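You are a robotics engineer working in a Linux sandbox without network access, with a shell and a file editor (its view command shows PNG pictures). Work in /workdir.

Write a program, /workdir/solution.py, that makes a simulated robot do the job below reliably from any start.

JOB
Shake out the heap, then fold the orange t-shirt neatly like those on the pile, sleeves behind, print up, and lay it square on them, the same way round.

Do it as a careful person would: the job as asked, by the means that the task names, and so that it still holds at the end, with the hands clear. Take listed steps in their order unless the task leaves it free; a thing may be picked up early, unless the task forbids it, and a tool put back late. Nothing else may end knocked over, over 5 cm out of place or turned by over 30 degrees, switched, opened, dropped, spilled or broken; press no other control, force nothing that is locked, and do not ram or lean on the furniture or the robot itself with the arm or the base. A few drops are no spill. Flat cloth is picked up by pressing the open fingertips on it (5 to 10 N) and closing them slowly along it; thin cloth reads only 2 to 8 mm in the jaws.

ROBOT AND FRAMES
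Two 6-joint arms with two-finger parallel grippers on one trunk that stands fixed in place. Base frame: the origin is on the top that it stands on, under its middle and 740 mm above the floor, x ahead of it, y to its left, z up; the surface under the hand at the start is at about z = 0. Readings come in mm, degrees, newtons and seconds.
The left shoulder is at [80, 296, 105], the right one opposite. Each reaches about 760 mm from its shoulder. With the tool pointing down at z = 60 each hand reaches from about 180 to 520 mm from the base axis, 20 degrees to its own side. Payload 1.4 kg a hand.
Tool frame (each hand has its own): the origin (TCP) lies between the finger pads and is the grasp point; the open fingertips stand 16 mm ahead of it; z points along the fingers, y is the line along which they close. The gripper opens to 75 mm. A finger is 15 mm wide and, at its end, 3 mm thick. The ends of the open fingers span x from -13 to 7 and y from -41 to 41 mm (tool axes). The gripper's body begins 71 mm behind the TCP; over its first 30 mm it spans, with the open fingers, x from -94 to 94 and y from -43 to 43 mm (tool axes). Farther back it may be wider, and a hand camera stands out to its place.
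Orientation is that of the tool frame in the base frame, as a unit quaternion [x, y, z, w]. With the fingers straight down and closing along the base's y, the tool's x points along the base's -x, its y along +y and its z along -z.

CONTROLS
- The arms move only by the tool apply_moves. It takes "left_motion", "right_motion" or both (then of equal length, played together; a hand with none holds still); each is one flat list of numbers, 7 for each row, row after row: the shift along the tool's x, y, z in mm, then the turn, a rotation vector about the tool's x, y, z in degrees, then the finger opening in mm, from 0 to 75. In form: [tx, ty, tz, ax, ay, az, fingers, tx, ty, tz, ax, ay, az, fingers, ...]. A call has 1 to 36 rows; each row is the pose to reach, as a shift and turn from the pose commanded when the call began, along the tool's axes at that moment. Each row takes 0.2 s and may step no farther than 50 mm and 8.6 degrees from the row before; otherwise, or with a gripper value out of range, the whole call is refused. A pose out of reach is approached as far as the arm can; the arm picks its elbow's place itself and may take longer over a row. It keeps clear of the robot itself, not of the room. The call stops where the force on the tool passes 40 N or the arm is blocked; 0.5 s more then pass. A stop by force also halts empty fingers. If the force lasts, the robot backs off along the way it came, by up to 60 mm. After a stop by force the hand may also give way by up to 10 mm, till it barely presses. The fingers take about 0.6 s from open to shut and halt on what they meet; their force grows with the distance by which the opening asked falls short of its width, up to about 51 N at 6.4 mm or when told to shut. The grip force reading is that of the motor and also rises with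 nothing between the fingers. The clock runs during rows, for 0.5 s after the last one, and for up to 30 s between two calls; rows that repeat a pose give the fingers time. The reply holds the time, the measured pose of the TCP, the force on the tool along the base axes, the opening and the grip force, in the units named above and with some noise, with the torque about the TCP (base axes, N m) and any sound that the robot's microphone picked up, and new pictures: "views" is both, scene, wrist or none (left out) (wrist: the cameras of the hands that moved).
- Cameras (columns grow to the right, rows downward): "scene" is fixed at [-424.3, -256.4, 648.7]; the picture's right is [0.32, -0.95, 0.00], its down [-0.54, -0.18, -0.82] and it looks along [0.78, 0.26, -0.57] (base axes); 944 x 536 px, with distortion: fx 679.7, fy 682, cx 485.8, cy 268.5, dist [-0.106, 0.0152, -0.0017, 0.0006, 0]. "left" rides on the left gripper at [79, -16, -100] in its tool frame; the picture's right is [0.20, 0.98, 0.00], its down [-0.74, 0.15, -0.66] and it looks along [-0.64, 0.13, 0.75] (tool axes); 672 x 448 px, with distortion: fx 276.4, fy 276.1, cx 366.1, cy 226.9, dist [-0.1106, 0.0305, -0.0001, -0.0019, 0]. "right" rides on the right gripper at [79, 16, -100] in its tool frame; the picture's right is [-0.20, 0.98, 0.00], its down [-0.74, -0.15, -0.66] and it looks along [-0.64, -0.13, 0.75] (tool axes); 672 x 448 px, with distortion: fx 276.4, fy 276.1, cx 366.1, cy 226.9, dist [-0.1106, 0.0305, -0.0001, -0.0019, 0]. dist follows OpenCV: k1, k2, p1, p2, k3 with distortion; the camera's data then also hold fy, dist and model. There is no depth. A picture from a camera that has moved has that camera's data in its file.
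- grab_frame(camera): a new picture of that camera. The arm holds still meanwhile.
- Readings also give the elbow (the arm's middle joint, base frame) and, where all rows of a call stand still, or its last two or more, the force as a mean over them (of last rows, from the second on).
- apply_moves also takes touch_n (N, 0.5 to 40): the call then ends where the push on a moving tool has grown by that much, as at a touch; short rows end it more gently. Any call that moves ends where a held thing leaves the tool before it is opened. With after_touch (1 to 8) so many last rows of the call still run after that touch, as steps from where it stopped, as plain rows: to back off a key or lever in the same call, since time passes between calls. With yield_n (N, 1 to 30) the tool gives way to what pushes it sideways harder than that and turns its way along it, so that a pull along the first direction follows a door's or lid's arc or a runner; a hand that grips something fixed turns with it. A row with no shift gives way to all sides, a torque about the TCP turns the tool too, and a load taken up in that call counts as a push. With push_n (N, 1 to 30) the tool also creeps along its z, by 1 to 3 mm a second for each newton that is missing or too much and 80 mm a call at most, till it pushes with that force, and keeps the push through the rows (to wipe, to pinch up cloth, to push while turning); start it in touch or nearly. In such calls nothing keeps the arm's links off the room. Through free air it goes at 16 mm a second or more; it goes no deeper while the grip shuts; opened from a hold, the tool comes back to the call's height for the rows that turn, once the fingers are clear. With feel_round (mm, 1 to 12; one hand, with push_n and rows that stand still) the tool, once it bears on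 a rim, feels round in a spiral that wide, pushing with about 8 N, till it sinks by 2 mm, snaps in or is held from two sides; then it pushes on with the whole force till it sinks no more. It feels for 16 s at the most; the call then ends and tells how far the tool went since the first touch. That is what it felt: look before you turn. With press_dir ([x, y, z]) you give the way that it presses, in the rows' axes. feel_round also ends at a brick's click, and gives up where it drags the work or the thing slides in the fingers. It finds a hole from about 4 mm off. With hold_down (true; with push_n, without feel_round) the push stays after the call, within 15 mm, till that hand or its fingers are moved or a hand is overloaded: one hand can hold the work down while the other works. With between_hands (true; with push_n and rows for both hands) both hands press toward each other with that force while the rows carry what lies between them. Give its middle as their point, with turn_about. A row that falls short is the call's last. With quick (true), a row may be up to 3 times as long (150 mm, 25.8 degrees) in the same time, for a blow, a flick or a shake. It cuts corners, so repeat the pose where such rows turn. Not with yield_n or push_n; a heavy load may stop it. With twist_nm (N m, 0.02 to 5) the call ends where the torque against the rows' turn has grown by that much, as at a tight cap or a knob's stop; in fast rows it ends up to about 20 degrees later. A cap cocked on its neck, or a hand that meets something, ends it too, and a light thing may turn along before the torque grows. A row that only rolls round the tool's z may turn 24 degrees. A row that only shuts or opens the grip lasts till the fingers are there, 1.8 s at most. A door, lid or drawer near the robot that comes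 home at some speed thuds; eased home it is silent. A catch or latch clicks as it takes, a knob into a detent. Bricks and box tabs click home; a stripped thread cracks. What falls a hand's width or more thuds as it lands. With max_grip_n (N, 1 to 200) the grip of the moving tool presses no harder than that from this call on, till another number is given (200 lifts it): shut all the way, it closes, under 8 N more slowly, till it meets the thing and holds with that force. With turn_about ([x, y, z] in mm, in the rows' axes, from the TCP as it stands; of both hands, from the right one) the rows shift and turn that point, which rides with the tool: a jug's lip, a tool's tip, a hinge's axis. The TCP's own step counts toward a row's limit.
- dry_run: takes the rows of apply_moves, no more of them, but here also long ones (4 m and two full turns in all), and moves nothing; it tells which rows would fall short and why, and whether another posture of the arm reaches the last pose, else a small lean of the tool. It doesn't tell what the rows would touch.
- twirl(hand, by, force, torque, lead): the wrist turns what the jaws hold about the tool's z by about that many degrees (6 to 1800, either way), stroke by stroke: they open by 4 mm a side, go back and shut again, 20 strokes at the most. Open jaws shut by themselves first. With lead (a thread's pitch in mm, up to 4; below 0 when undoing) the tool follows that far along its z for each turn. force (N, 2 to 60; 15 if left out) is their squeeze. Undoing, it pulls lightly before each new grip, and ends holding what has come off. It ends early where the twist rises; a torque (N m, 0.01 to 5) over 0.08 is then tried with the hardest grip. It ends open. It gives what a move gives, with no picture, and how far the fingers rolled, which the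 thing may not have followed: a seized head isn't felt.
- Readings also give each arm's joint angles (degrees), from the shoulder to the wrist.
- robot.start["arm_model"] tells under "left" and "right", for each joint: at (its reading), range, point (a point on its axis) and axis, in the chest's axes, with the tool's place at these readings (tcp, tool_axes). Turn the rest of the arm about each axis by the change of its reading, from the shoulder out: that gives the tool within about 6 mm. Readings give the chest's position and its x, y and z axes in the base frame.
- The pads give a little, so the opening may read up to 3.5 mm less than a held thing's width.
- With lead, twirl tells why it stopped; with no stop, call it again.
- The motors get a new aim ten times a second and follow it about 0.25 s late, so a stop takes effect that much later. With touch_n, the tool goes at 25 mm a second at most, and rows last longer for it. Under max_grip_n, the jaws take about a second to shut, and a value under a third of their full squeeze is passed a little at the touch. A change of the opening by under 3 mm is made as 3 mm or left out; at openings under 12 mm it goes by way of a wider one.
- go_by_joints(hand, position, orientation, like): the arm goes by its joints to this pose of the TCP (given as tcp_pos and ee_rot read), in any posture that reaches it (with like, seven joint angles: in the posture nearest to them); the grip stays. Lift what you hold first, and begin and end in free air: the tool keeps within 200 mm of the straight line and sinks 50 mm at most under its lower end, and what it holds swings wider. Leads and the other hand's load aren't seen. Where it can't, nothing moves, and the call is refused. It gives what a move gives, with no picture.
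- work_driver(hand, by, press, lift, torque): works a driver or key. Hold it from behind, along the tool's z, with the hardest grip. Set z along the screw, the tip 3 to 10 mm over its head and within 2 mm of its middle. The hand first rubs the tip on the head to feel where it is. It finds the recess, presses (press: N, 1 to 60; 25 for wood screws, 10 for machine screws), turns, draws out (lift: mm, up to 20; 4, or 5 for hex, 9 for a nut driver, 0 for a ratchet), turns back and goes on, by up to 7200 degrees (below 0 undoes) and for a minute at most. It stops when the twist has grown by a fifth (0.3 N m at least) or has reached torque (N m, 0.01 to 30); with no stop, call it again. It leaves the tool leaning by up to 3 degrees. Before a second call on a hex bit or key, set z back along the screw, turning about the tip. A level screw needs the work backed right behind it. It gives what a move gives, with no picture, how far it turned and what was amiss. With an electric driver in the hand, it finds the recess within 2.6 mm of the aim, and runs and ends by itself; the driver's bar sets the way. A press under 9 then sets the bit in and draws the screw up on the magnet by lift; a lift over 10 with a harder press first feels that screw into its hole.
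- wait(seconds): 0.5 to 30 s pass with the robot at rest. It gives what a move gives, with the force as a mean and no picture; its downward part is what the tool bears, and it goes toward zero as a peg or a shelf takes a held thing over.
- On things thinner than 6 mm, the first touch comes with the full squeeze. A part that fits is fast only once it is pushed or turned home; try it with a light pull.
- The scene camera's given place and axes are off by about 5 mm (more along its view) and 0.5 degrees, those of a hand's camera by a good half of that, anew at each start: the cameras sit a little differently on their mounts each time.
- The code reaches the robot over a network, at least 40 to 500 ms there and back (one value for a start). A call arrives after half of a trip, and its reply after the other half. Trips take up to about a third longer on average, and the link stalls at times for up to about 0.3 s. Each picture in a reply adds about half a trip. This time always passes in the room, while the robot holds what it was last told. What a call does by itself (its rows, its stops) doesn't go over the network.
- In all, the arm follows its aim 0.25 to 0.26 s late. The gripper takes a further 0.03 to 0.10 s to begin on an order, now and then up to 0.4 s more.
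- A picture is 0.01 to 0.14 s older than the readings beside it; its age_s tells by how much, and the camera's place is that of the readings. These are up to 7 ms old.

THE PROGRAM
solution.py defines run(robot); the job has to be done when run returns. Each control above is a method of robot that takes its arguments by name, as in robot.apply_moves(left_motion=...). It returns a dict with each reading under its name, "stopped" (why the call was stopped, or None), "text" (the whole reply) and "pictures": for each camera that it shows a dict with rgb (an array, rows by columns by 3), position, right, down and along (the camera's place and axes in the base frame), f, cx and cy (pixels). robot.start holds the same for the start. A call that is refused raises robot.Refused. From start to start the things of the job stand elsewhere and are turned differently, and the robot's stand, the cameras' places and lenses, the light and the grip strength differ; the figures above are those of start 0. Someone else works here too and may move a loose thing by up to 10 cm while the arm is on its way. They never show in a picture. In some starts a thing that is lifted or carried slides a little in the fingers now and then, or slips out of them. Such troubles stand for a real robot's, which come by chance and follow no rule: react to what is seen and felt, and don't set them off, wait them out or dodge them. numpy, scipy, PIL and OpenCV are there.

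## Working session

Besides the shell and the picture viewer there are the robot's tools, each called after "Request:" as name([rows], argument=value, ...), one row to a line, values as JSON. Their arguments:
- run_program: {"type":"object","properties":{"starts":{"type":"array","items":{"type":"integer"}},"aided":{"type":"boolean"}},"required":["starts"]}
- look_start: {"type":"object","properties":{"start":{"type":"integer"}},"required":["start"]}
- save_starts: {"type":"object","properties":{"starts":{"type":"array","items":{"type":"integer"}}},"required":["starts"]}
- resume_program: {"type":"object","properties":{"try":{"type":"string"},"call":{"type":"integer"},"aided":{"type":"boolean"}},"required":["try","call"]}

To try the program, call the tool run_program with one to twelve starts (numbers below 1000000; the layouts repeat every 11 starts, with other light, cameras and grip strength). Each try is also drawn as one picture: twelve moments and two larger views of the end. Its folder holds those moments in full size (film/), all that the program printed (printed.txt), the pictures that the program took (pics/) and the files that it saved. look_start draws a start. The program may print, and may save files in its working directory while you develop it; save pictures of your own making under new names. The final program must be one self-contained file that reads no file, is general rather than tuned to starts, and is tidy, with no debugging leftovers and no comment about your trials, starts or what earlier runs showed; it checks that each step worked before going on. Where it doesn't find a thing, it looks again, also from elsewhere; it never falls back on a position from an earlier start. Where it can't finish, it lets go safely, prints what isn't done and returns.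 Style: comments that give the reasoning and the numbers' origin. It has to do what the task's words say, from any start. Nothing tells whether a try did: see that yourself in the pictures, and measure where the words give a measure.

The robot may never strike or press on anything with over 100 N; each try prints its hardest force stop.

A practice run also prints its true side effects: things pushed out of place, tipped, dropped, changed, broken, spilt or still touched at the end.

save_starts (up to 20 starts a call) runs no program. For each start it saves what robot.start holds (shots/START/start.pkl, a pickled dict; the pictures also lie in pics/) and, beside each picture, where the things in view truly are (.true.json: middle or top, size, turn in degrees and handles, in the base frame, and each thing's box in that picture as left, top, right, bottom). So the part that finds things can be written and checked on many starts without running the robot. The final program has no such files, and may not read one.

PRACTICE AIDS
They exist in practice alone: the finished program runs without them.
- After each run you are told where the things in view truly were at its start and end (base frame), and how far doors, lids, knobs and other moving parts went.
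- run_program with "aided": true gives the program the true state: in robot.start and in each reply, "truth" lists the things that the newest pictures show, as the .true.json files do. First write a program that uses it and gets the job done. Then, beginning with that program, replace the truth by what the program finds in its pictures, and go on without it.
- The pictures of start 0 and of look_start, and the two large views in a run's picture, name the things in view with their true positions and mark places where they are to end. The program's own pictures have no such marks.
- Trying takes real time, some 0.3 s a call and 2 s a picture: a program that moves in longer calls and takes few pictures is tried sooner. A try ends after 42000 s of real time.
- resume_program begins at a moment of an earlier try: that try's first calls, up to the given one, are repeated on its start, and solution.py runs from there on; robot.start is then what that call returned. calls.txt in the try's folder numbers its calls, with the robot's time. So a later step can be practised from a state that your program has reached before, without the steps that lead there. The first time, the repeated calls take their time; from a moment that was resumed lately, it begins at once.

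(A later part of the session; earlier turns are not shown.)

```bash
cd /workdir; cat dev/e10.py; echo ------------; cat dev/e11.py; echo -----; cat dev/e12.py; ls runs | tail -80 | tr '\n' ' '
```

```text
LIMIT = 3700
F = 83.
def hanging(w, spy, tag):
    cv2.imwrite('h%02d_%s.jpg' % (COUNT[0], tag), w.grab('scene')['rgb'][..., ::-1])
def begin(spy):
    w = Spreader(spy)
    pics = [w.picture(c, spy.start['pictures'][c]) for c in ('left', 'right', 'scene')]
    for q in ([22, -8, 92, 84, 90, -60], [-5, -14, 102, 64, 90, 50], SURVEY):
        w.go({h: np.array(q, float) for h in HANDS}, {'hold': HANDS, 'rows': 2})
        pics += [w.picture(h) for h in HANDS]
    pics.append(w.picture('scene'))
    for c in ('left', 'right', 'scene'):
        own = [p for p in pics if (p.hand or 'scene') == c]; w.wood[c] = wood_colour(own)
        for p in own: p.wood = w.wood[c]
    n = calibrate(pics, w.arms); measure_room(pics, w.room)
    log('calib', n, w.room.far, w.room.left, w.room.right, w.wood)
    save_state(w)
    with open('calib.pkl', 'wb') as f: pickle.dump([dict(p.__dict__, rgb=cv2.imencode('.png', p.rgb)[1], free=cv2.imencode('.png', p.free)[1]) for p in pics], f)
    return w, Sight(pics[-3:-1], w.room, 10)
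class Strip:
    def __init__(self, sight, up):
        out = left_of(up); along = sight.outline @ up
        edge = np.array([sight.border(sight.centre + (t - sight.centre @ up) * up, out) for t in np.linspace(along.min() + 40, along.max() - 70, 12)])
        slope, offset = np.polyfit(edge @ up, edge @ out, 1)
        self.up = unit(up + slope * out); self.inward = -left_of(self.up)
        self.top, _, self.misfit = sight.yoke(self.up, YOKE[np.abs(YOKE[:, 1]) <= 70])
        self.half = (self.top - offset * out) @ self.inward; self.origin = self.top - self.half * self.inward
        self.length = (self.top - sight.border(self.top - 200 * self.up, -self.up)) @ self.up
        self.widths = [(sight.border(self.at(t, 40), self.inward) - self.origin) @ self.inward for t in (70, 130, 200, 280, self.length - 35)]
        log('strip half %.0f length %.0f misfit %.1f' % (self.half, self.length, self.misfit), np.round(self.widths))
    def at(self, down, across): return self.origin - down * self.up + across * self.inward
def fold_over(w, travel, peak, land, tilt=0.0):
    """travel: {hand: xy vector}"""
    a = {h: w.arms[h].tip() for h in travel}; R = {h: w.arms[h].orientation() for h in travel}; steps = []
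    for f in (.08, .2, .35, .5, .65, .8, .92, 1):
        st = {'pace': .55}
        for h, d in travel.items():
            n = np.linalg.norm(d); z = min(peak[h], 6 + .95 * n * f, land + .9 * n * (1 - f))
            st[h] = (xyz(a[h][:2] + f * d, z), turn(tilt * f * unit(np.cross([0, 0, 1.], xyz(d, 0)))) @ R[h])
        steps.append(st)
    w.go(*steps[:4]); w.check_hold(list(travel)); hanging(w, w.robot, 'mid'); w.go(*steps[4:]); w.check_hold(list(travel))
    w.release(list(travel), 28, 30 * unit(sum(travel.values())), 55)
def second_fold(w, s, spy, var):
    st = Strip(s, direction(-90)); W = np.clip(2 * st.half, 168, 178); n = st.inward
    hem = s.border(st.at(st.length - 24, W), n) - 13 * n
    rel = s.outline - st.origin; part = s.outline[(rel @ st.up > -230)]; b = (part - st.origin) @ n
    cuff = part[b > b.max() - 30].mean(0); sleeve = s.border(cuff - 40 * n, n) - 14 * n; sleeve = sleeve + n * min(0, (sleeve[0] - 108) / -n[0])
    gs = {'left': (hem, heading(n)), 'right': (sleeve, heading(n))}; cost, gs = w.best_grasps(gs); log('cost', cost)
    show(s, 'fold1', [hem, sleeve, st.top], [[st.at(0, 0), st.at(st.length, 0), st.at(st.length, W), st.at(0, W)]], spy=spy)
    w.pinch(gs, opening=30, toward=-n)
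    d = {h: (w.arms[h].tip()[:2] - st.origin) @ n - W for h in HANDS}; log('flaps', d)
    fold_over(w, {h: -2 * d[h] * n for h in HANDS}, {h: 22 + .55 * d[h] for h in HANDS}, 20, 15)
def half_fold(w, s, spy, var):
    st = Strip(s, direction(-90)); u, n = st.up, st.inward; mid = st.widths[2] / 2; fold = st.length / 2 + 12
    if '2' in var:
        spots = [s.border(st.at(70, b), u) - 20 * u for b in (20, st.widths[0] - 20)]
        cost, gs = w.best_grasps({h: (p, heading(n)) for h, p in zip(HANDS, spots)}); log('cost', cost)
        show(s, 'strip', spots, spy=spy); w.pinch(gs, opening=36)
    else:
        spot = s.border(st.at(70, mid), u) - 15 * u; cost, gs = w.best_grasps({'left': (spot, heading(u))}); log('cost', cost)
        show(s, 'strip', [spot], spy=spy); w.pinch(gs, opening=34, toward=-u)
    travel = {h: -2 * ((w.arms[h].tip()[:2] - st.at(fold, 0)) @ u) * u for h in gs}
    fold_over(w, travel, dict.fromkeys(gs, 135 if 'H' in var else 75 if 'L' in var else 100), 26, 0 if '2' in var else 55)
    return -u
class Packet:
    def __init__(self, sight, up):
        xy = sight.grid.xy[sight.mask]; best = None
        for u in direction(heading(up) + np.arange(-40, 41, 1.)).T:
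            low, high = np.percentile(xy @ np.array([u, left_of(u)]).T, [1, 99], axis=0)
            if best is None or np.prod(high - low) < best[0]: best = (np.prod(high - low), u, low, high)
        _, self.up, low, high = best; self.size = (high - low) / .98 + 3; self.centre = (low + high) / 2 @ [self.up, left_of(self.up)]
        log('packet', self.centre, heading(self.up), self.size, 'fill %.2f' % (sight.area / np.prod(self.size)))
    def box(self): return self.centre + np.array([[-1, -1], [-1, 1], [1, 1], [1, -1]]) * self.size / 2 @ [self.up, left_of(self.up)]
def tow_plan(w, pk, goal, goal_up, leads):
    best = None; t = np.linspace(0, 1, 41)[:, None]
    for lead in leads:
        d = np.min(pk.size / 2 / (np.abs(direction(lead)) + 1e-6)) - 12; behind = 72 ** 2 / d + 10
        e0, e1 = direction(heading(pk.up) + lead), direction(heading(goal_up) + lead); a0, a1 = pk.centre - behind * e0, goal - behind * e1; D = np.linalg.norm(a1 - a0)
        for k0, k1 in itertools.product((.15, .3, .45, .6, .8, 1.), (.05, .1, .2, .3, .45, .6)):
            p = [a0, a0 + k0 * D * e0, a1 - k1 * D * e1, a1]
            axle = (1 - t) ** 3 * p[0] + 3 * t * (1 - t) ** 2 * p[1] + 3 * t * t * (1 - t) * p[2] + t ** 3 * p[3]
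            e = unit((1 - t) ** 2 * (p[1] - p[0]) + 2 * t * (1 - t) * (p[2] - p[1]) + t * t * (p[3] - p[2]))
            yaw = np.degrees(np.unwrap(np.arctan2(e[:, 1], e[:, 0]))) - lead; up = direction(yaw).T; centre = axle + behind * e
            far = centre[:, 0] + np.abs(up) @ pk.size / 2 - (w.room.far - 10)
            cost = 3 * np.maximum(far, 0).max() ** 2
            for foot, r in ((w.arms['right'].base, 62), (w.arms['left'].base, 62), (np.zeros(2), 62)):
                rel = foot - centre; gap = np.linalg.norm(np.maximum(np.abs(np.c_[(rel * up).sum(1), (rel * left_of(up)).sum(1)]) - pk.size / 2, 0), axis=1)
                cost += 3 * np.maximum(r - gap, 0).max() ** 2
            step = np.linalg.norm(np.diff(axle, axis=0), axis=1) + 1e-6; near = np.linalg.norm(centre - goal, axis=1)[1:] < 200
            cost += (np.diff(yaw) ** 2 / step * (1 + 5 * near)).sum()
            if best is None or cost < best[0]: best = (cost, lead, centre + d * e, yaw, centre, d)
    log('tow plan cost %.0f lead %.0f' % best[:2]); return best
def tow(w, s, pk, goal, goal_up, leads, top, lift, tilt, spy):
    h = 'right'; cost, lead, grip, yaw, centre, d = tow_plan(w, pk, goal, goal_up, leads); e = direction(heading(pk.up) + lead)
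    edge = s.border(pk.centre, e); show(s, 'packet', [edge], [pk.box(), np.vstack([grip, grip[::-1]])], spy=spy, z=12)
    w.scoop(h, edge, -e, tilt, 16 if tilt > 30 else 8, 62 if tilt > 30 else 50); w.check_hold([h]); R = w.arms[h].orientation(); g0 = w.arms[h].tip()[:2]
    rel = (g0 - pk.centre) @ e; log('grip at %.0f planned %.0f' % (rel, d)); steps = []
    pick = [k for k in range(41) if k % 4 == 0 or abs(yaw[k] - yaw[k - 1]) > 4]
    for k in pick[1:]:
        e = direction(yaw[k] + lead); left = np.linalg.norm(np.diff(centre[k:], axis=0), axis=1).sum(); tip = centre[k] + rel * e
        z = np.interp(left, [0, 70, 300, 370], [top + 16, top + lift, top + lift, 25]) if top else 22 - 8 * (k == 40)
        tip = tip - .35 * max(0, z - top - 20) * e
        steps.append({h: (xyz(tip, z), turn([0, 0, yaw[k] - yaw[0]]) @ R), 'pace': .5})
    w.go({h: w.raised(h, 22), 'pace': .5}, *steps[:-3]); hanging(w, spy, 'tow'); w.go(*steps[-3:]); w.check_hold([h]); log('tip', w.arms[h].tip(), 'wanted', steps[-1][h][0])
    back = -w.arms[h].orientation()[:, 2]; tip = w.arms[h].tip(); R = w.arms[h].orientation()
    w.go({h: (tip + [0, 0, 6], R), 'grip': 26., 'rows': 3}, {h: (tip + 50 * back, R), 'pace': .4}, {h: (tip + 50 * back + [0, 0, 90], R)})
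def look_pile(w, spy, tag, centre, c):
    ps = []
    for off in (-70 * c, 70 * c):
        ps.append(w.look_at('right', xyz(centre, 40), 340, off))
    ps.append(w.picture('scene')); x, y = centre; g = Grid((x - 200, x + 200), (y - 280, y + 280), 1.0)
    box = centre + np.array([[-1, -1], [-1, 1], [1, 1], [1, -1]]) * [99.5, 90] @ [c, left_of(c)]
    s = Sight.__new__(Sight); s.pictures = ps; s.outline = np.zeros((0, 2)); s.area = 0; s.unseen = []
    show(s, tag, [], [box], spy=spy, grid=g, z=52 if tag == 'end' else 38)
def again(w, z, fn):
    for k in range(3):
        try: return fn(w.survey(z))
        except Missed: log('MISSED')
    raise Trouble('missed thrice')
def fold_all(w, flat, spy, var, centre, c):
    try: w.lay_crosswise(flat, -F)
    except Missed: again(w, 3, lambda s: w.lay_crosswise(Flat(s), -F))
    again(w, 6, lambda s: second_fold(w, s, spy, var))
    up = again(w, 8, lambda s: half_fold(w, s, spy, var)); s = w.survey(12); pk = Packet(s, up); hanging(w, spy, 'packet')
    if 'S' in var:
        tow(w, s, pk, np.array([215., -100]), c, [180], 0, 0, 15, spy); s = w.survey(12); pk = Packet(s, c)
        tow(w, s, pk, centre, c, range(-170, -85, 8), 41, 30, 15, spy)
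    else: tow(w, s, pk, centre, c, [180], 41, 75 if 'U' in var else 28, 50, spy)
    look_pile(w, spy, 'end', centre, c)
def experiment(spy):
    var = VARIANTS[START]; log('variant', var)
    w, s = begin(spy)
    pile = [t for t in spy.start['truth'] if 'blue' in t['name']][0]; c = direction(pile['yaw'] + 90); centre = np.array(pile['centre'][:2])
    fold_all(w, w.shake_out(s), spy, var, centre, c)
VARIANTS = {-1: 'HS', 0: 'HS', 2: 'LB', 3: '2B', 5: 'LS', 6: 'HBU', 7: '2S', 8: 'MB', 9: 'HBU', 10: 'MB', 11: 'LS', 13: '2BU', 15: 'MS'}
------------
LIMIT = 4300
F = 84.
class Strip:
    """collar to the left; `at` counts down from the collar's tips and in from the far edge"""
    def __init__(self, sight):
        up = direction(90); out = -left_of(up); along = sight.outline @ up
        edge = np.array([sight.border(sight.centre + (t - sight.centre @ up) * up, out) for t in np.linspace(along.min() + 30, along.max() - 70, 12)])
        slope, offset = np.polyfit(edge @ up, edge @ out, 1)
        self.up = unit(up + slope * out); self.inward = left_of(self.up)
        self.top, way, self.misfit = sight.yoke(self.up, YOKE[np.abs(YOKE[:, 1]) <= 70])
        self.half = (self.top - offset * out) @ self.inward; self.origin = self.top - self.half * self.inward
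        self.length = (self.top - sight.border(self.top - 200 * self.up, -self.up)) @ self.up
        self.widths = [(sight.border(self.at(t, 40), self.inward) - self.origin) @ self.inward for t in (60, 100, 140, 200, 280, self.length - 30)]
        e, a = sight.emblem()
        log('strip half %.0f length %.0f misfit %.1f way %.0f bow %.1f' % (self.half, self.length, self.misfit, heading(way) - heading(self.up), np.abs(edge @ out - slope * (edge @ up) - offset).max()), np.round(self.widths), 'print', a, (e - self.origin) @ self.inward if a else '')
    def at(self, down, across): return self.origin - down * self.up + across * self.inward
def second_fold(w, s, spy, var):
    st = Strip(s); W = np.clip(st.half + F, 164, 178); n, u = st.inward, st.up
    spots = {'left': s.border(st.at(100, W), u) - 20 * u, 'right': s.border(st.at(300, W), -u) + 18 * u}
    cost, gs = w.best_grasps({h: (p, heading(n)) for h, p in spots.items()}); log('cost', cost)
    show(s, 'fold1', list(spots.values()) + [st.top], [[st.at(0, 0), st.at(st.length, 0), st.at(st.length, W), st.at(0, W)]], spy=spy)
    w.pinch(gs, opening=34)
    a = {h: w.arms[h].tip()[:2] + SIDE[h] * 2 * u for h in HANDS}; R = {h: w.arms[h].orientation() for h in HANDS}
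    top = {'left': (138, 136), 'right': (100, 98)} if 't' in var else dict.fromkeys(HANDS, (125, 128))
    def at(f, g, pace=.6): return {**{h: (xyz(a[h] - f * top[h][0] * n, 10 + g * (top[h][1] - 10)), R[h]) for h in HANDS}, 'pace': pace}
    w.go(at(.2, .3), at(1, 1, .7), {'hold': HANDS, 'rows': 1}); w.check_hold(HANDS); hanging(w, spy, 'fold2')
    w.go(at(.8, .9), at(0.03, 0.02)); w.check_hold(HANDS); w.release(HANDS, 28)
def half_fold(w, s, spy, var):
    st = Strip(s); u, n = st.up, st.inward; D = 205; H = 50 if 'L' in var else 110 if 'H' in var else 80
    mid = st.at(D, 80); spots = {'left': s.border(mid, -n) + 14 * n, 'right': s.border(mid, n) - 14 * n}
    cost, gs = w.best_grasps({h: (p, heading(n)) for h, p in spots.items()}); log('cost', cost)
    show(s, 'strip', list(spots.values()), spy=spy); w.pinch(gs, opening=40)
    a = {h: w.arms[h].tip()[:2] - SIDE[h] * 2 * n for h in HANDS}; R = {h: w.arms[h].orientation() for h in HANDS}
    rest = st.length - D; T = 2 * rest - 24 - .7 * H + 40
    path = [(.1 * H, .5 * H), (.3 * H, H)] + [(t, H) for t in np.linspace(.3 * H, T - 90, 4)[1:]] + [(T - 30, 26), (T, 12)]
    q = {h: w.arms[h].q for h in HANDS}; steps = []
    for t, z in path:
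        q = w.solve({h: reach(xyz(a[h] - t * u, z), w.arms[h].orientation(q[h]) if 0 else R[h], (1.5, .1, .6)) for h in HANDS}, q)[0]
        steps.append({**q, 'straight': True, 'pace': .55})
    w.go(*steps[:4]); w.check_hold(HANDS); hanging(w, spy, 'half'); w.go(*steps[4:]); w.check_hold(HANDS); w.release(HANDS, 28)
class Packet:
    def __init__(self, sight, up):
        xy = sight.grid.xy[sight.mask]; best = None
        for u in direction(heading(up) + np.arange(-40, 41, 1.)).T:
            low, high = np.percentile(xy @ np.array([u, left_of(u)]).T, [1, 99], axis=0)
            if best is None or np.prod(high - low) < best[0]: best = (np.prod(high - low), u, low, high)
        _, self.up, low, high = best; self.size = (high - low) / .98 + 3; self.centre = (low + high) / 2 @ [self.up, left_of(self.up)]
        log('packet', self.centre, '%.0f' % heading(self.up), self.size, 'fill %.2f' % (sight.area / np.prod(self.size)))
    def box(self): return self.centre + np.array([[-1, -1], [-1, 1], [1, 1], [1, -1]]) * self.size / 2 @ [self.up, left_of(self.up)]
def tow_plan(w, pk, goal, goal_up, leads, scale=1.):
    best = None; t = np.linspace(0, 1, 41)[:, None]
    for lead in leads:
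        d = np.min(pk.size / 2 / (np.abs(direction(lead)) + 1e-6)) - 12; behind = scale * (72 ** 2 / d + d) - d
        e0, e1 = direction(heading(pk.up) + lead), direction(heading(goal_up) + lead); a0, a1 = pk.centre - behind * e0, goal - behind * e1; D = np.linalg.norm(a1 - a0)
        for k0, k1 in itertools.product((.15, .3, .45, .6, .8, 1.), (.05, .1, .2, .3, .45, .6)):
            p = [a0, a0 + k0 * D * e0, a1 - k1 * D * e1, a1]
            axle = (1 - t) ** 3 * p[0] + 3 * t * (1 - t) ** 2 * p[1] + 3 * t * t * (1 - t) * p[2] + t ** 3 * p[3]
            e = unit((1 - t) ** 2 * (p[1] - p[0]) + 2 * t * (1 - t) * (p[2] - p[1]) + t * t * (p[3] - p[2]))
            yaw = np.degrees(np.unwrap(np.arctan2(e[:, 1], e[:, 0]))) - lead; up = direction(yaw).T; centre = axle + behind * e
            far = centre[:, 0] + np.abs(up) @ pk.size / 2 - (w.room.far - 10)
            cost = 3 * np.maximum(far, 0).max() ** 2
            for foot, r in ((w.arms['right'].base, 62), (w.arms['left'].base, 62), (np.zeros(2), 62)):
                rel = foot - centre; gap = np.linalg.norm(np.maximum(np.abs(np.c_[(rel * up).sum(1), (rel * left_of(up)).sum(1)]) - pk.size / 2, 0), axis=1)
                cost += 3 * np.maximum(r - gap, 0).max() ** 2
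            step = np.linalg.norm(np.diff(axle, axis=0), axis=1) + 1e-6; near = np.linalg.norm(centre - goal, axis=1)[1:] < 200
            cost += (np.diff(yaw) ** 2 / step * (1 + 5 * near)).sum()
            if best is None or cost < best[0]: best = (cost, lead, centre + d * e, yaw, centre, d)
    log('tow plan cost %.0f lead %.0f' % best[:2]); return best
def side_shot(w, spy, tag):
    hanging(w, spy, tag); cv2.imwrite('h%02d_%s_r.jpg' % (COUNT[0], tag), w.grab('right')['rgb'][..., ::-1])
def let_go(w, h):
    back = -w.arms[h].orientation()[:, 2]; tip = w.arms[h].tip(); R = w.arms[h].orientation()
    w.go({h: (tip + [0, 0, 6], R), 'grip': 24., 'rows': 3}, {h: (tip + 45 * back + [0, 0, 6], R), 'pace': .4}, {h: (tip + 45 * back + [0, 0, 90], R)})
def tow(w, s, pk, goal, goal_up, leads, top, lift, tilt, spy, scale=1.):
    h = 'right'; cost, lead, grip, yaw, centre, d = tow_plan(w, pk, goal, goal_up, leads, scale); e = direction(heading(pk.up) + lead)
    edge = s.border(pk.centre, e); show(s, 'packet', [edge], [pk.box(), np.vstack([grip, grip[::-1]])], spy=spy, z=12)
    w.scoop(h, edge, -e, tilt, 14, 58); w.check_hold([h]); R = w.arms[h].orientation(); g0 = w.arms[h].tip()[:2]
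    rel = (g0 - pk.centre) @ e; log('grip at %.0f planned %.0f' % (rel, d)); steps = []; lefts = []
    along = np.r_[0, np.cumsum(np.linalg.norm(np.diff(grip, axis=0), axis=1))]; pick = [0]
    for k in range(1, 41):
        if along[k] - along[pick[-1]] > 45 or abs(yaw[k] - yaw[pick[-1]]) > 10 or k == 40: pick.append(k)
    for k in pick[1:]:
        e = direction(yaw[k] + lead); left = along[-1] - along[k]; tip = centre[k] + rel * e
        gap = np.linalg.norm(tip - goal)
        z = min(np.interp(left, [0, 90], [top + 16, top + lift]), np.interp(gap, [190, 270], [top + lift, 25])) if top else 22 - 8 * (k == 40)
        steps.append({h: (xyz(tip, z), turn([0, 0, yaw[k] - yaw[0]]) @ R), 'pace': .55}); lefts.append(left); log('   ', tip, '%.0f %.0f' % (z, yaw[k]))
    cut = [int(np.abs(np.array(lefts) - v).argmin()) + 1 for v in (300, 120)]
    w.go({h: w.raised(h, 22), 'pace': .5}, *steps[:cut[0]])
    if top: side_shot(w, spy, 'towA')
    if cut[1] > cut[0]: w.go(*steps[cut[0]:cut[1]])
    if top: side_shot(w, spy, 'towB')
    w.go(*steps[cut[1]:]); w.check_hold([h]); let_go(w, h)
def look_pile(w, spy, tag, centre, c, marks=()):
    ps = [w.look_at('right', xyz(centre, 40), 340, off) for off in (-70 * c, 70 * c)]; w.anchor()
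    x, y = centre; box = centre + np.array([[-1, -1], [-1, 1], [1, 1], [1, -1]]) * [99.5, 90] @ [c, left_of(c)]
    s = Sight(ps, w.room, 52, Grid((x - 220, x + 220), (y - 220, y + 280), 2.0), True); pk = Packet(s, c)
    log('off', (pk.centre - centre) @ np.array([c, left_of(c)]).T, 'turn %.0f' % wrap(heading(pk.up) - heading(c)), [(t['name'][7:11], t['centre'], t['yaw']) for t in w.reply.get('truth', []) if 'folded' in t['name']])
    show(s, tag, [], [box, pk.box()], spy=spy, grid=Grid((x - 200, x + 200), (y - 280, y + 280), 1.0), z=52); hanging(w, spy, tag)
    return s, pk
def nudge(w, s, pk, centre, c, spy, top=41):
    h = 'right'; u, l = pk.up, left_of(pk.up); want, spin = centre - pk.centre, np.radians(wrap(heading(c) - heading(u))); C = 72.; best = None
    if np.hypot(np.linalg.norm(want), 110 * spin) < 12: return False
    for out, side in ((-u, l), (l, u), (-l, u)):
        for t in (-55, -28, 0, 28, 55):
            edge = s.border(pk.centre + t * side, out); p = edge - 14 * out - pk.centre
            A = np.vstack([C * C * np.eye(2) + np.outer(p, p), 110 * left_of(p)]) / (C * C + p @ p); b = np.r_[want, 110 * spin]
            v = np.linalg.lstsq(A, b, rcond=None)[0]
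            if v @ out < .35 * np.linalg.norm(v): continue
            miss = np.linalg.norm(A @ v - b) + .03 * abs(t)
            if best is None or miss < best[0]: best = (miss, edge, out, v, np.degrees((A @ v)[2] / 110))
    if best is None or best[0] > .8 * np.linalg.norm(b): log('no nudge helps'); return False
    miss, edge, out, v, spin = best; log('nudge', edge, out, v, '%.0f miss %.0f' % (spin, miss))
    w.scoop(h, edge, -out, 25, 14, 54, top); w.check_hold([h]); R = w.arms[h].orientation(); g = w.arms[h].tip()
    w.go({h: (xyz(g[:2] + .2 * v, top + 22), R), 'pace': .4}, {h: (xyz(g[:2] + v + 3 * out, top + 16), turn([0, 0, spin]) @ R), 'pace': .35}); let_go(w, h)
    return True
def fold_all(w, flat, spy, var, centre, c):
    try: w.lay_crosswise(flat, -F)
    except Missed: again(w, 3, lambda s: w.lay_crosswise(Flat(s), -F))
    again(w, 6, lambda s: second_fold(w, s, spy, var))
    again(w, 8, lambda s: half_fold(w, s, spy, var)); s = w.survey(12); pk = Packet(s, direction(90)); hanging(w, spy, 'packet')
    place(w, s, pk, spy, var, centre, c)
def place(w, s, pk, spy, var, centre, c):
    lift = 100 if 'U' in var else 30 if 'D' in var else 55
    if 'S' in var:
        tow(w, s, pk, np.array([270., -200]), direction(heading(c) + 45), [180], 0, 0, 40, spy); s = w.survey(12); pk = Packet(s, direction(heading(c) + 45))
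        tow(w, s, pk, centre + 6 * c, c, [-150], 41, lift, 40, spy, .85)
    else: tow(w, s, pk, centre + 6 * c, c, [180], 41, lift, 40, spy, .7 if 'k' in var else .9)
    for k in range(3):
        s, pk = look_pile(w, spy, 'end', centre, c)
        if k == 2 or not nudge(w, s, pk, centre, c, spy): break
def experiment(spy):
    var = VARIANTS[START]; log('variant', var)
    w, s = begin(spy)
    pile = [t for t in spy.start['truth'] if 'blue' in t['name']][0]; c = direction(pile['yaw'] + 90); centre = np.array(pile['centre'][:2])
    fold_all(w, w.shake_out(s), spy, var, centre, c)
VARIANTS = {-1: 'tMS', 0: 'tM', 2: 'tLk', 3: 'HU', 5: 'tMD', 6: 'tHk', 7: 'LU', 8: 'MDk', 9: 'tLD', 10: 'tM', 11: 'Mk', 13: 'tMUk', 15: 'tHD', 24: 'Lk', 26: 'tM'}
-----
LIMIT = 1e9
def pose_of(box): return np.array([*box.centre, heading(box.up)])
def experiment(spy):
    w, s = begin(spy)
    try: guess = Sight(w.calib, w.room, 36, Grid((-60, 470), (-800, 800), 4.0), blueness).centre
    except Trouble: guess = None
    log('guess', guess)
    box = w.find_pile(guess); home = pose_of(box); half = box.size / 2 + 4
    locate = lambda p: pose_of(w.find_pile(p[:2], direction(p[2])))
    goal = np.array([275., -310 if home[1] < -300 else -300, -8]); 
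    p = w.slide(home, half, goal, np.array([14., 14, 6]), locate, s.outline[::6]); log('AT WORK', p)
    p = w.slide(p, half, home, np.array([9., 9, 5]), locate, s.outline[::6]); log('HOME', p, home)
009_start3 009_start5 010_start0 010_start10 010_start11 010_start13 010_start15 010_start2 010_start3 010_start5 010_start6 010_start7 010_start8 010_start9 011_start0 011_start2 011_start3 011_start5 012_start0 012_start10 012_start11 012_start13 012_start15 012_start2 012_start3 012_start5 012_start6 012_start7 012_start8 012_start9 013_start0 013_start10 013_start11 013_start13 013_start15 013_start2 013_start3 013_start5 013_start6 013_start7 013_start8 013_start9 014_start5 015_start7 016_start0 016_start10 016_start11 016_start13 016_start15 016_start2 016_start3 016_start5 016_start6 016_start7 016_start8 016_start9 017_start0 017_start10 017_start11 017_start13 017_start15 017_start2 017_start3 017_start5 017_start6 017_start7 017_start8 017_start9 018_start0 018_start1 018_start10 018_start2 018_start26 018_start3 018_start4 018_start5 018_start6 018_start7 018_start8 018_start9 
```

```bash
cd /workdir; for s in 0 2 3 5 6 7 8 9 10 11 13 15; do echo $s $(ls runs/016_start$s | grep -E '^v.*(fold1|strip|packet|end).jpg' | tr '\n' ' '); done; for s in 0 2 3 5 6 7 8 9 10 11 13 15; do echo $s $(ls runs/017_start$s | grep -E '^v.*(fold1|strip|packet|end).jpg' | tr '\n' ' '); done; cat tmp/mont.py
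```

```text
0 v10_fold1.jpg v11_strip.jpg v12_packet.jpg v13_packet.jpg v14_end.jpg
2
3 v09_fold1.jpg v10_strip.jpg v11_packet.jpg v12_end.jpg
5
6
7
8 v09_fold1.jpg v10_strip.jpg v11_packet.jpg v12_end.jpg
9 v08_fold1.jpg v09_strip.jpg v10_packet.jpg v11_end.jpg
10
11
13 v08_fold1.jpg v09_strip.jpg v10_packet.jpg v11_end.jpg
15
0 v09_fold1.jpg v10_strip.jpg v11_packet.jpg v12_end.jpg v13_end.jpg v14_end.jpg
2 v07_fold1.jpg v08_strip.jpg v09_packet.jpg v10_end.jpg v11_end.jpg
3
5 v04_fold1.jpg v05_strip.jpg v06_packet.jpg v07_end.jpg v08_end.jpg v09_end.jpg
6
7 v10_fold1.jpg v11_strip.jpg v12_packet.jpg v13_end.jpg v14_end.jpg v15_end.jpg
8 v10_fold1.jpg v11_strip.jpg v12_packet.jpg v13_end.jpg v14_end.jpg v15_end.jpg
9 v11_fold1.jpg v12_strip.jpg v13_packet.jpg v14_end.jpg v15_end.jpg v16_end.jpg
10
11 v09_fold1.jpg v10_strip.jpg
13
15 v09_fold1.jpg v10_strip.jpg v11_packet.jpg v12_end.jpg v13_end.jpg v14_end.jpg
import sys,glob,cv2,numpy as np,os
# mont.py out cols width files...
out=sys.argv[1]; cols=int(sys.argv[2]); W=int(sys.argv[3]); ims=[]
fs=sys.argv[4:]
H=None
for f in fs:
    im=cv2.imread(f)
    if H is None: H=int(W*im.shape[0]/im.shape[1])
    s=min(W/im.shape[1],H/im.shape[0]); im=cv2.resize(im,None,fx=s,fy=s,interpolation=cv2.INTER_AREA if s<1 else cv2.INTER_CUBIC)
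    c=np.zeros((H,W,3),np.uint8); c[:min(H,im.shape[0]),:min(W,im.shape[1])]=im[:H,:W]
    parts=f.split('/'); run=[p for p in parts if '_start' in p]
    cv2.putText(c,(run[0].replace('start','') if run else '')+' '+os.path.basename(f)[:-4],(3,14),0,.5,(0,255,255),1); ims.append(c)
while len(ims)%cols: ims.append(np.zeros_like(ims[0]))
cv2.imwrite(out,np.vstack([np.hstack(ims[i:i+cols]) for i in range(0,len(ims),cols)]))
```

```bash
cd /workdir; F=""; for s in 0 3 8 9 13; do F="$F $(ls runs/016_start$s/v*fold1.jpg) $(ls runs/016_start$s/v*strip.jpg) $(ls runs/016_start$s/v*packet.jpg | head -1)"; done; python3 tmp/mont.py tmp/m.jpg 3 520 $F
```

```text
(no output)
```

View /workdir/tmp/m.jpg

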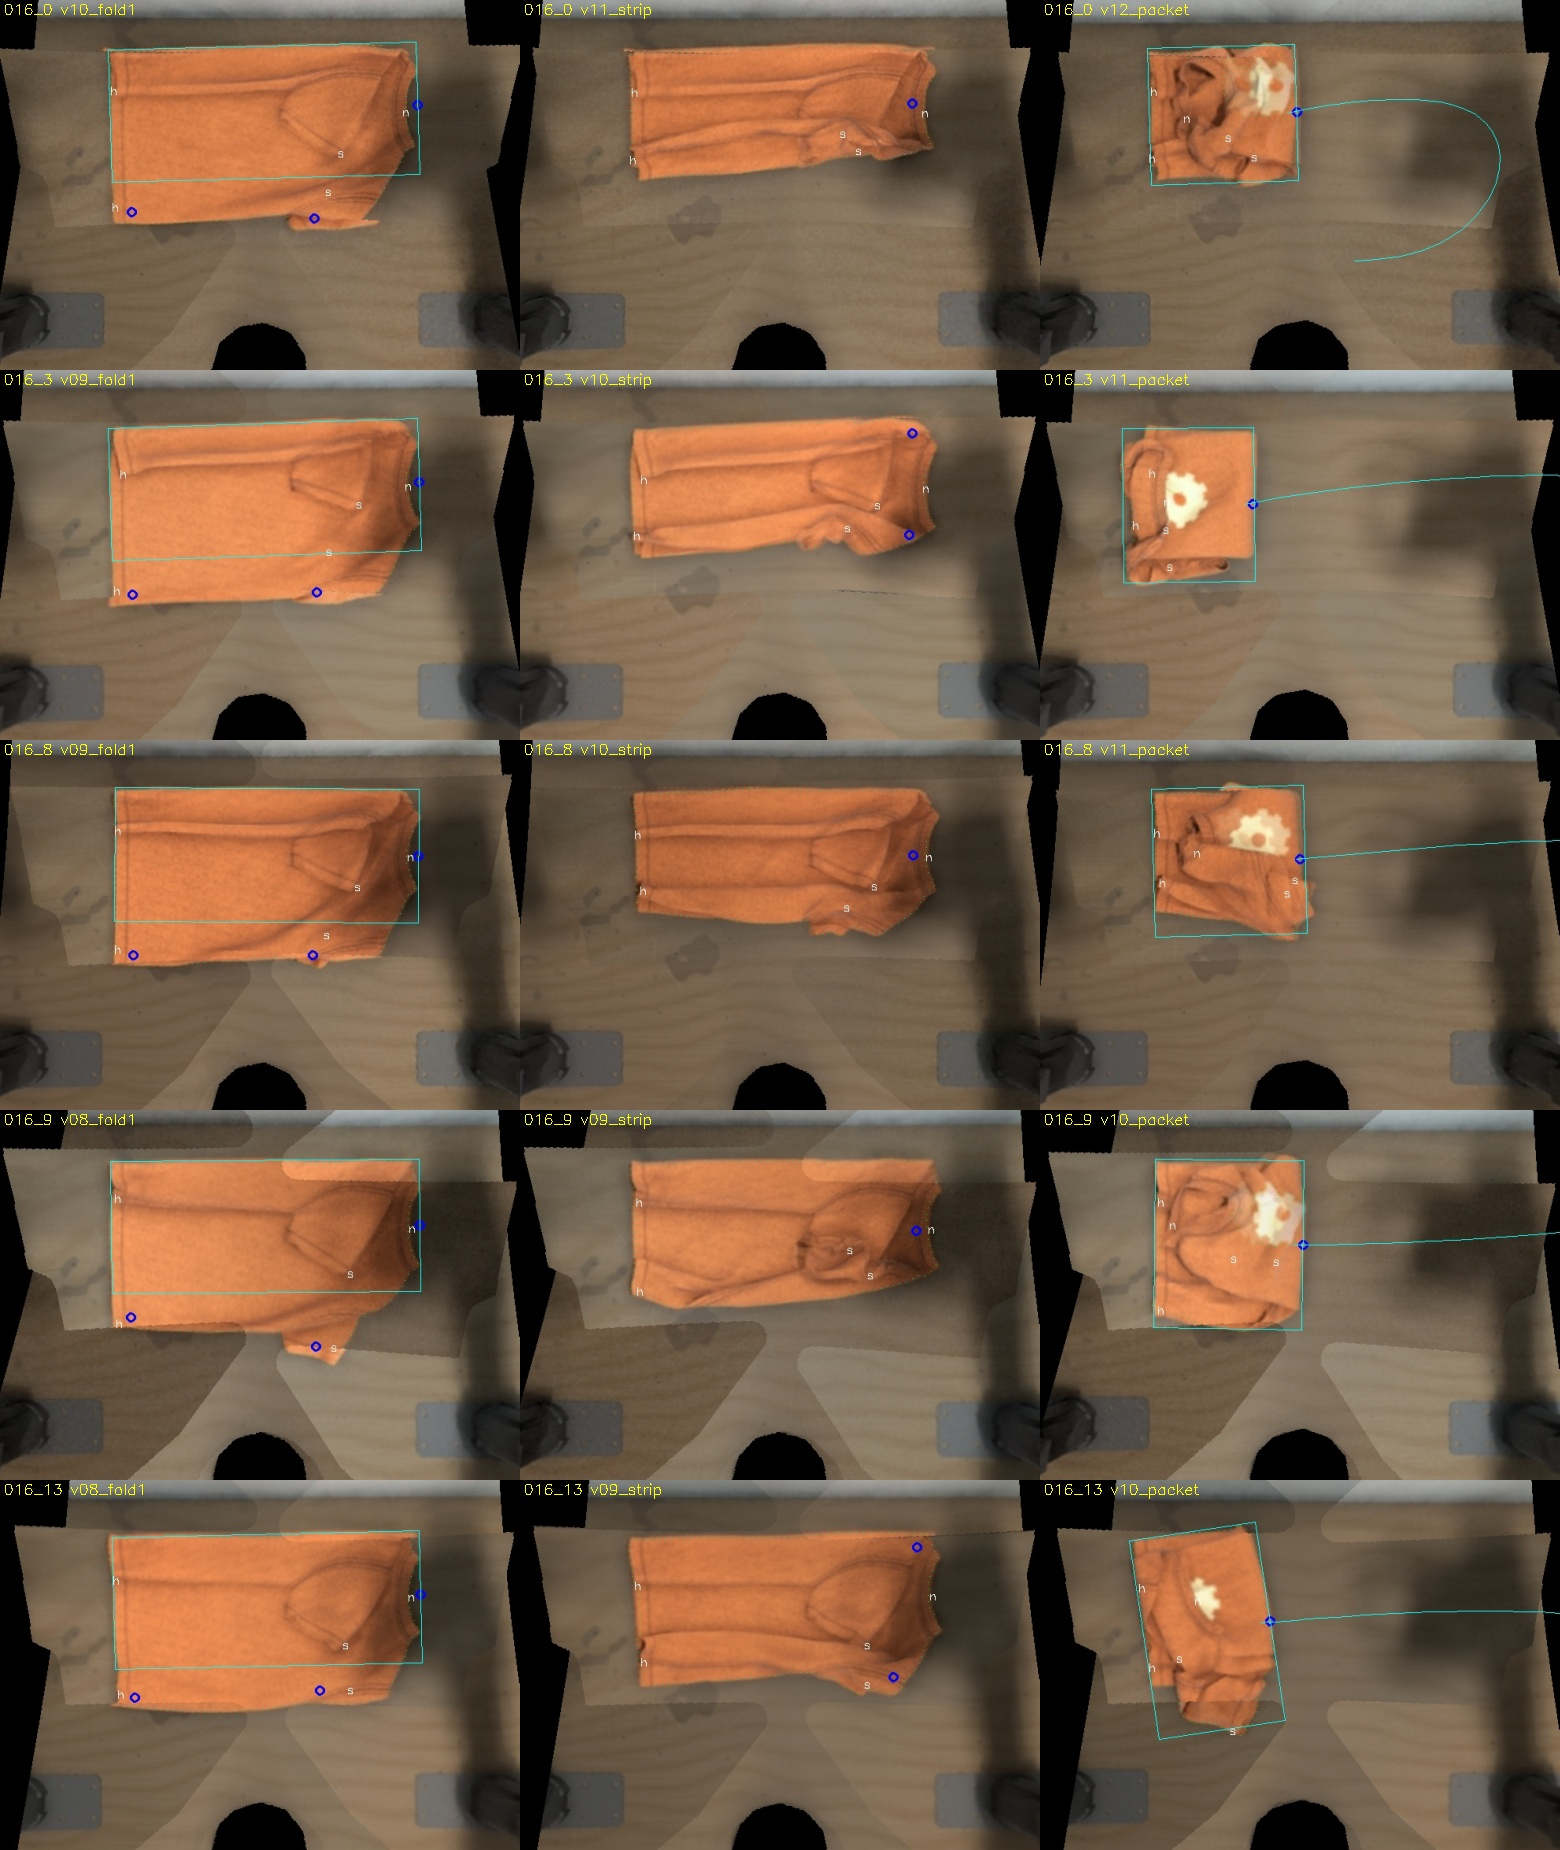

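```bash
cd /workdir; F=""; for s in 0 2 5 7 8 9 15; do F="$F $(ls runs/017_start$s/v*fold1.jpg) $(ls runs/017_start$s/v*strip.jpg) $(ls runs/017_start$s/v*packet.jpg | head -1)  $(ls runs/017_start$s/v*end.jpg | head -1)"; done; python3 tmp/mont.py tmp/m.jpg 4 420 $F
```

```text
(no output)
```

View /workdir/tmp/m.jpg

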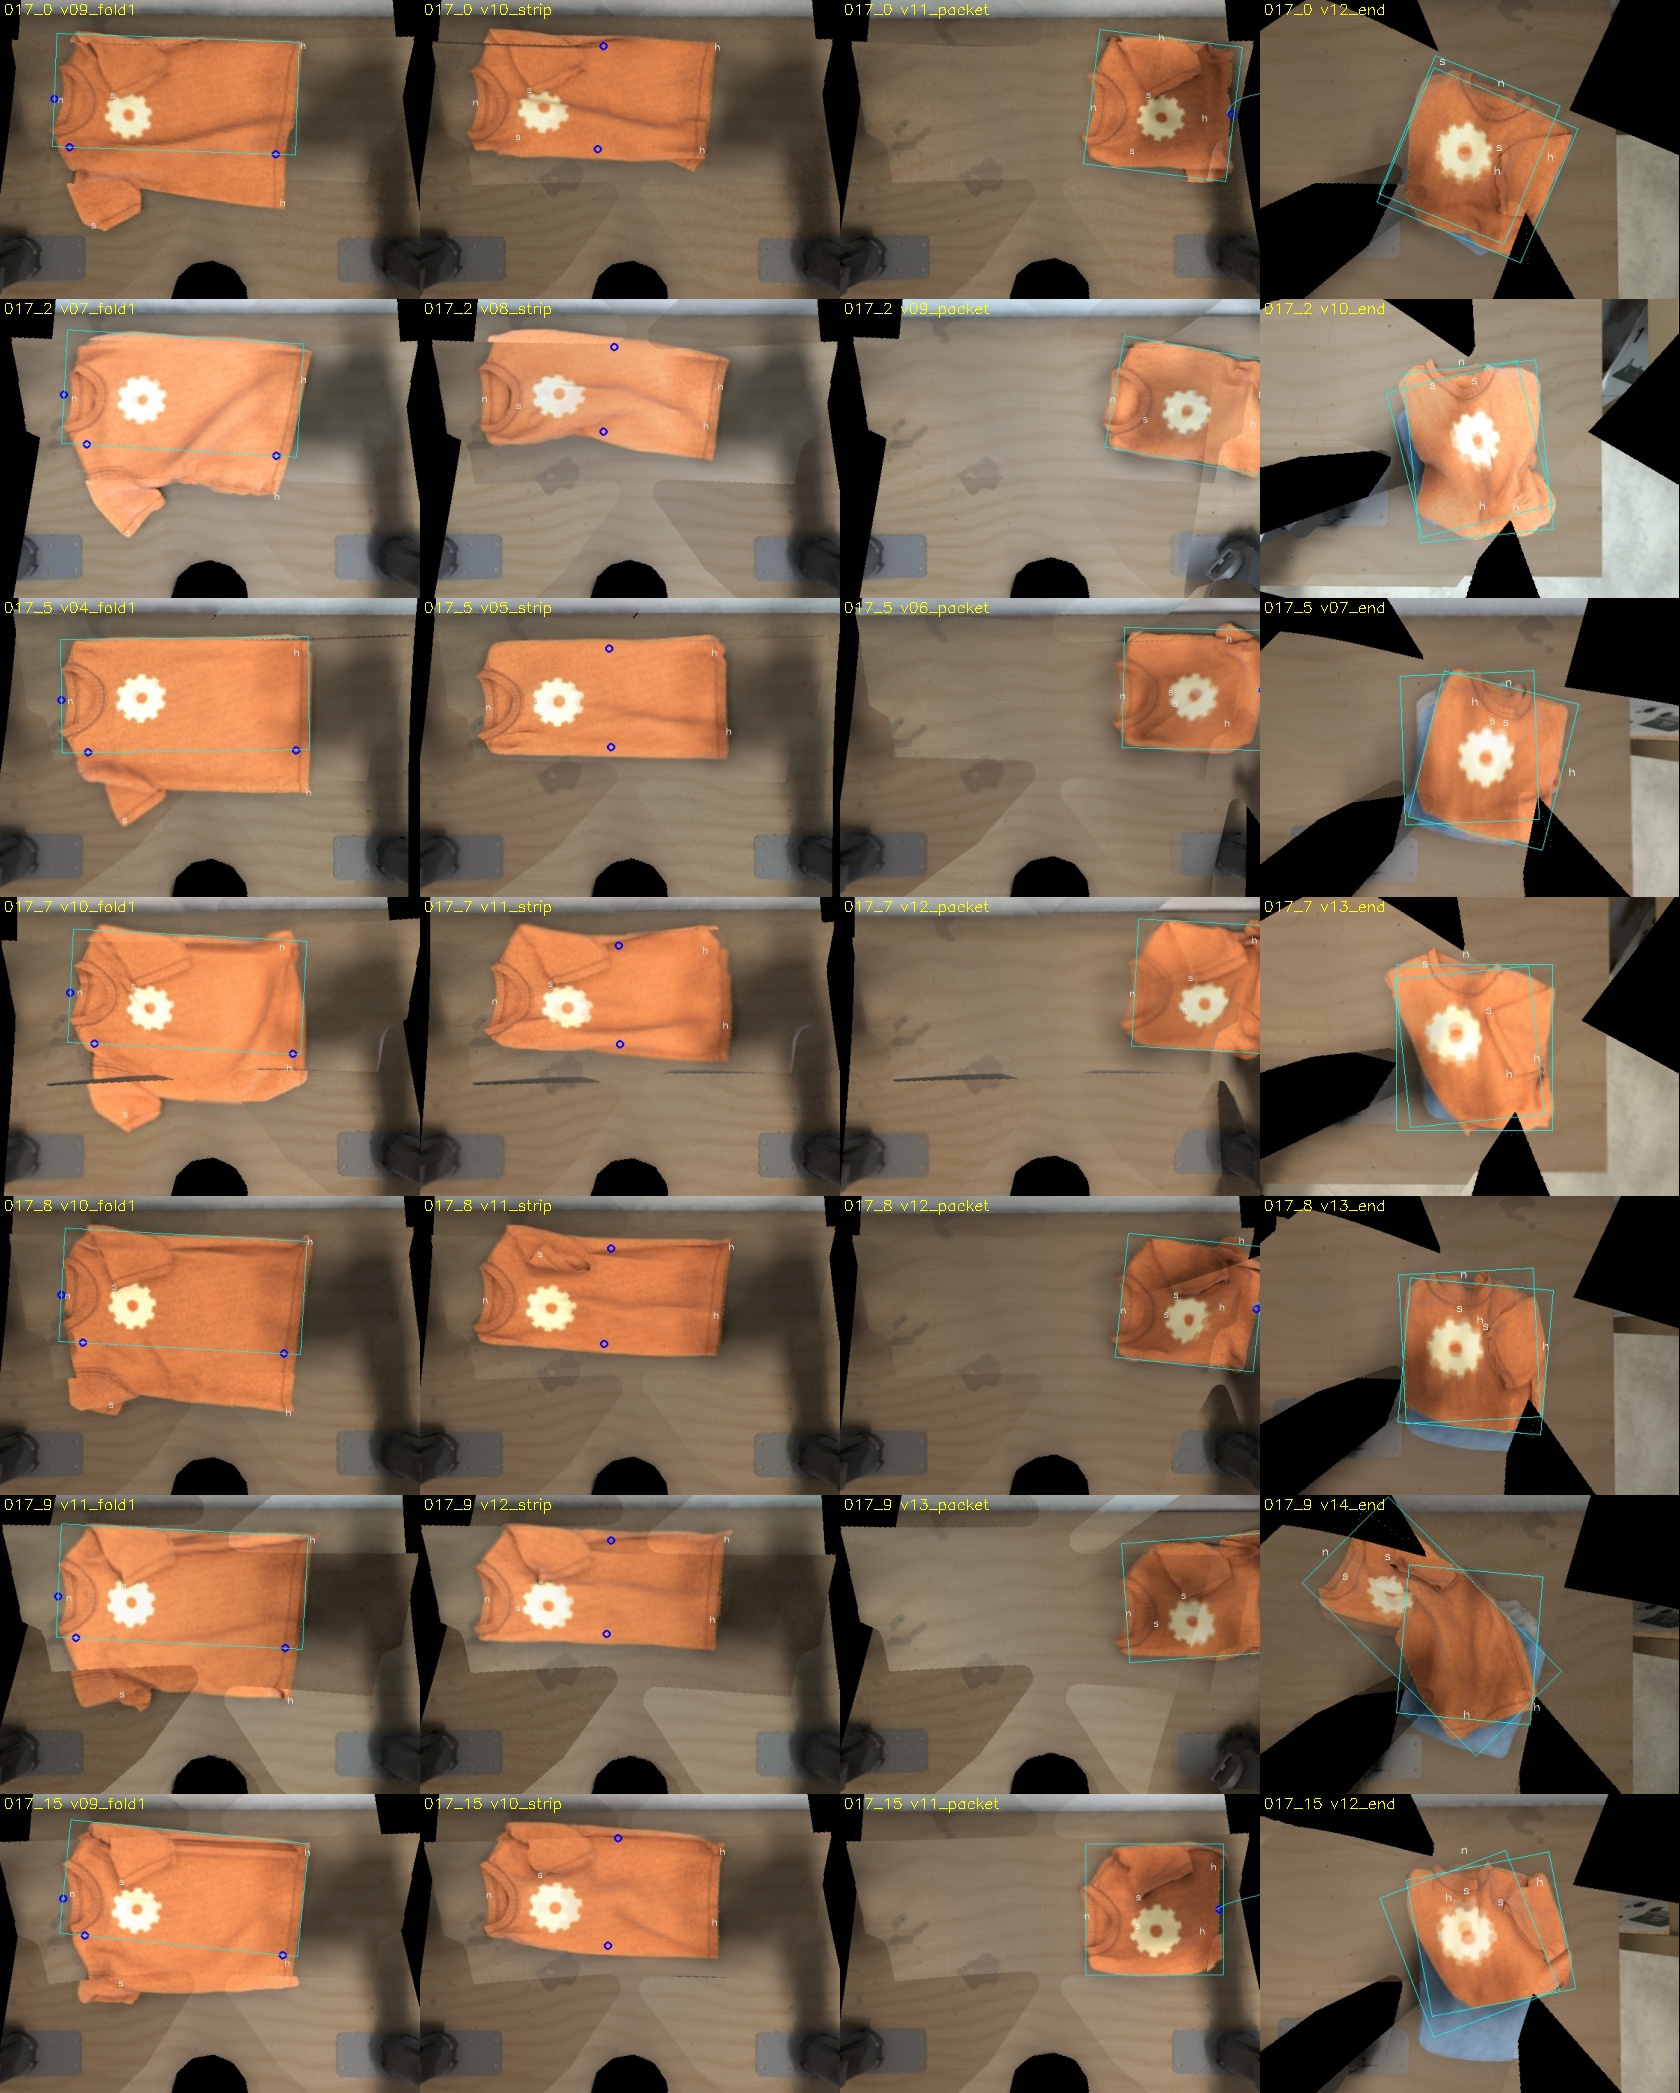

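```bash
cd /workdir; python3 - <<'E'
import cv2,glob
fs=[]
for s in (0,2,5,7,8,9,15):
    for t in ('fold2','half','packet'):
        f=glob.glob('runs/017_start%d/h*_%s.jpg'%(s,t))
        im=cv2.imread(f[0])[60:400,250:850]; o='tmp/c_%d_%s.jpg'%(s,t); cv2.imwrite(o,im); fs.append(o)
import os; os.system('python3 tmp/mont.py tmp/m.jpg 3 560 '+' '.join(fs))
E
grep -A22 "view 5 strip" runs/017_start5/log.txt | cut -c1-200
```

```text
  view 5 strip call 60 area 68488 unseen 0
#61 apply 32 rows t=164.9 wall=1531  | l [387.  49.  75.] F[-2.  2. -2.] o41.0 g0 | r [232.  30.  77.] F[-2. -2.  0.] o41.0 g0
#62 apply 4 rows t=167.1 wall=1559  | l [390.  46.  23.] F[ 2. -1.  4.] o40.0 g0 | r [233.  34.  25.] F[-1. -0.  6.] o39.0 g0
#63 apply 8 rows t=169.7 wall=1618  | l [388.  49.  22.] F[-2.  2.  2.] o4.0 g13 | r [238.  35.  26.] F[1. 1. 3.] o4.2 g18
#64 apply 14 rows t=173.7 wall=1705  | l [ 389. -108.   91.] F[-4.  3. -2.] o4.0 g13 | r [ 235. -124.   98.] F[1. 1. 0.] o4.0 g17
#65   truth {'top_z': 105.0, 'own_corners': [[250.0, -171.0, 2.0], [396.0, -171.0, 1.0], [302.0, -61.0, 1.0], [320.0, -53.0, 3.0]], 'lies_open': 0.33, 'neck': [307.0, 28.0, 2.0]}
#66 apply 11 rows t=177.4 wall=1789  | l [ 392. -268.   29.] F[ 0. -2.  2.] o4.0 g12 | r [ 241. -284.   34.] F[2. 0. 3.] o4.0 g17
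#67 apply 5 rows t=179.3 wall=1832  | l [ 392. -265.   74.] F[ 1. -2. -0.] o28.2 g0 | r [ 235. -287.   98.] F[1. 1. 0.] o28.0 g0
#68 apply 32 rows t=186.8 wall=1850  | l [262. 127. 316.] F[1. 0. 2.] o74.8 g0 | r [ 260. -127.  314.] F[-0.  0. -1.] o74.5 g0
#69 wait 0 rows t=188.2 wall=1853 
#70   truth {'top_z': 52.0, 'own_corners': [[273.0, -277.0, 1.0], [405.0, -280.0, 1.0], [304.0, -196.0, 2.0], [322.0, -189.0, 3.0]], 'lies_open': 0.34, 'neck': [316.0, -113.0, 2.0]}
#71   truth {'top_z': 52.0, 'own_corners': [[273.0, -277.0, 1.0], [405.0, -280.0, 1.0], [304.0, -196.0, 2.0], [322.0, -189.0, 3.0]], 'lies_open': 0.34, 'neck': [316.0, -113.0, 2.0]}
#72 apply 14 rows t=192.8 wall=1863  | l [233. 305. 241.] F[ 0. -1.  1.] o74.8 g0 | r [ 216. -330.  181.] F[-1. -0. -1.] o74.5 g0
#73 wait 0 rows t=194.1 wall=1865 
#74   truth {'top_z': 52.0, 'own_corners': [[273.0, -277.0, 1.0], [405.0, -280.0, 1.0], [304.0, -196.0, 2.0], [322.0, -189.0, 3.0]], 'lies_open': 0.34, 'neck': [316.0, -113.0, 2.0]}
#75 apply 4 rows t=196.4 wall=1871  | l [232. 305. 241.] F[ 0. -0.  0.] o74.8 g0 | r [ 378. -353.  219.] F[-2.  1. -2.] o74.5 g0
#76 wait 0 rows t=197.7 wall=1873 
#77   truth {'top_z': 52.0, 'own_corners': [[273.0, -277.0, 1.0], [405.0, -280.0, 1.0], [304.0, -196.0, 2.0], [322.0, -189.0, 3.0]], 'lies_open': 0.34, 'neck': [316.0, -113.0, 2.0]}
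packet [ 327.8 -225.1] 89 [220.4 189.1] fill 0.92
#78   truth {'top_z': 52.0, 'own_corners': [[273.0, -277.0, 1.0], [405.0, -280.0, 1.0], [304.0, -196.0, 2.0], [322.0, -189.0, 3.0]], 'lies_open': 0.34, 'neck': [316.0, -113.0, 2.0]}
tow plan cost 417 lead 180
  view 6 packet call 78 area 38500 unseen 0
#79 apply 17 rows t=203.4 wall=1887  | l [231. 306. 241.] F[0. 0. 1.] o59.8 g0 | r [ 318. -337.  102.] F[-1. -0.  1.] o58.0 g0
```

View /workdir/tmp/m.jpg

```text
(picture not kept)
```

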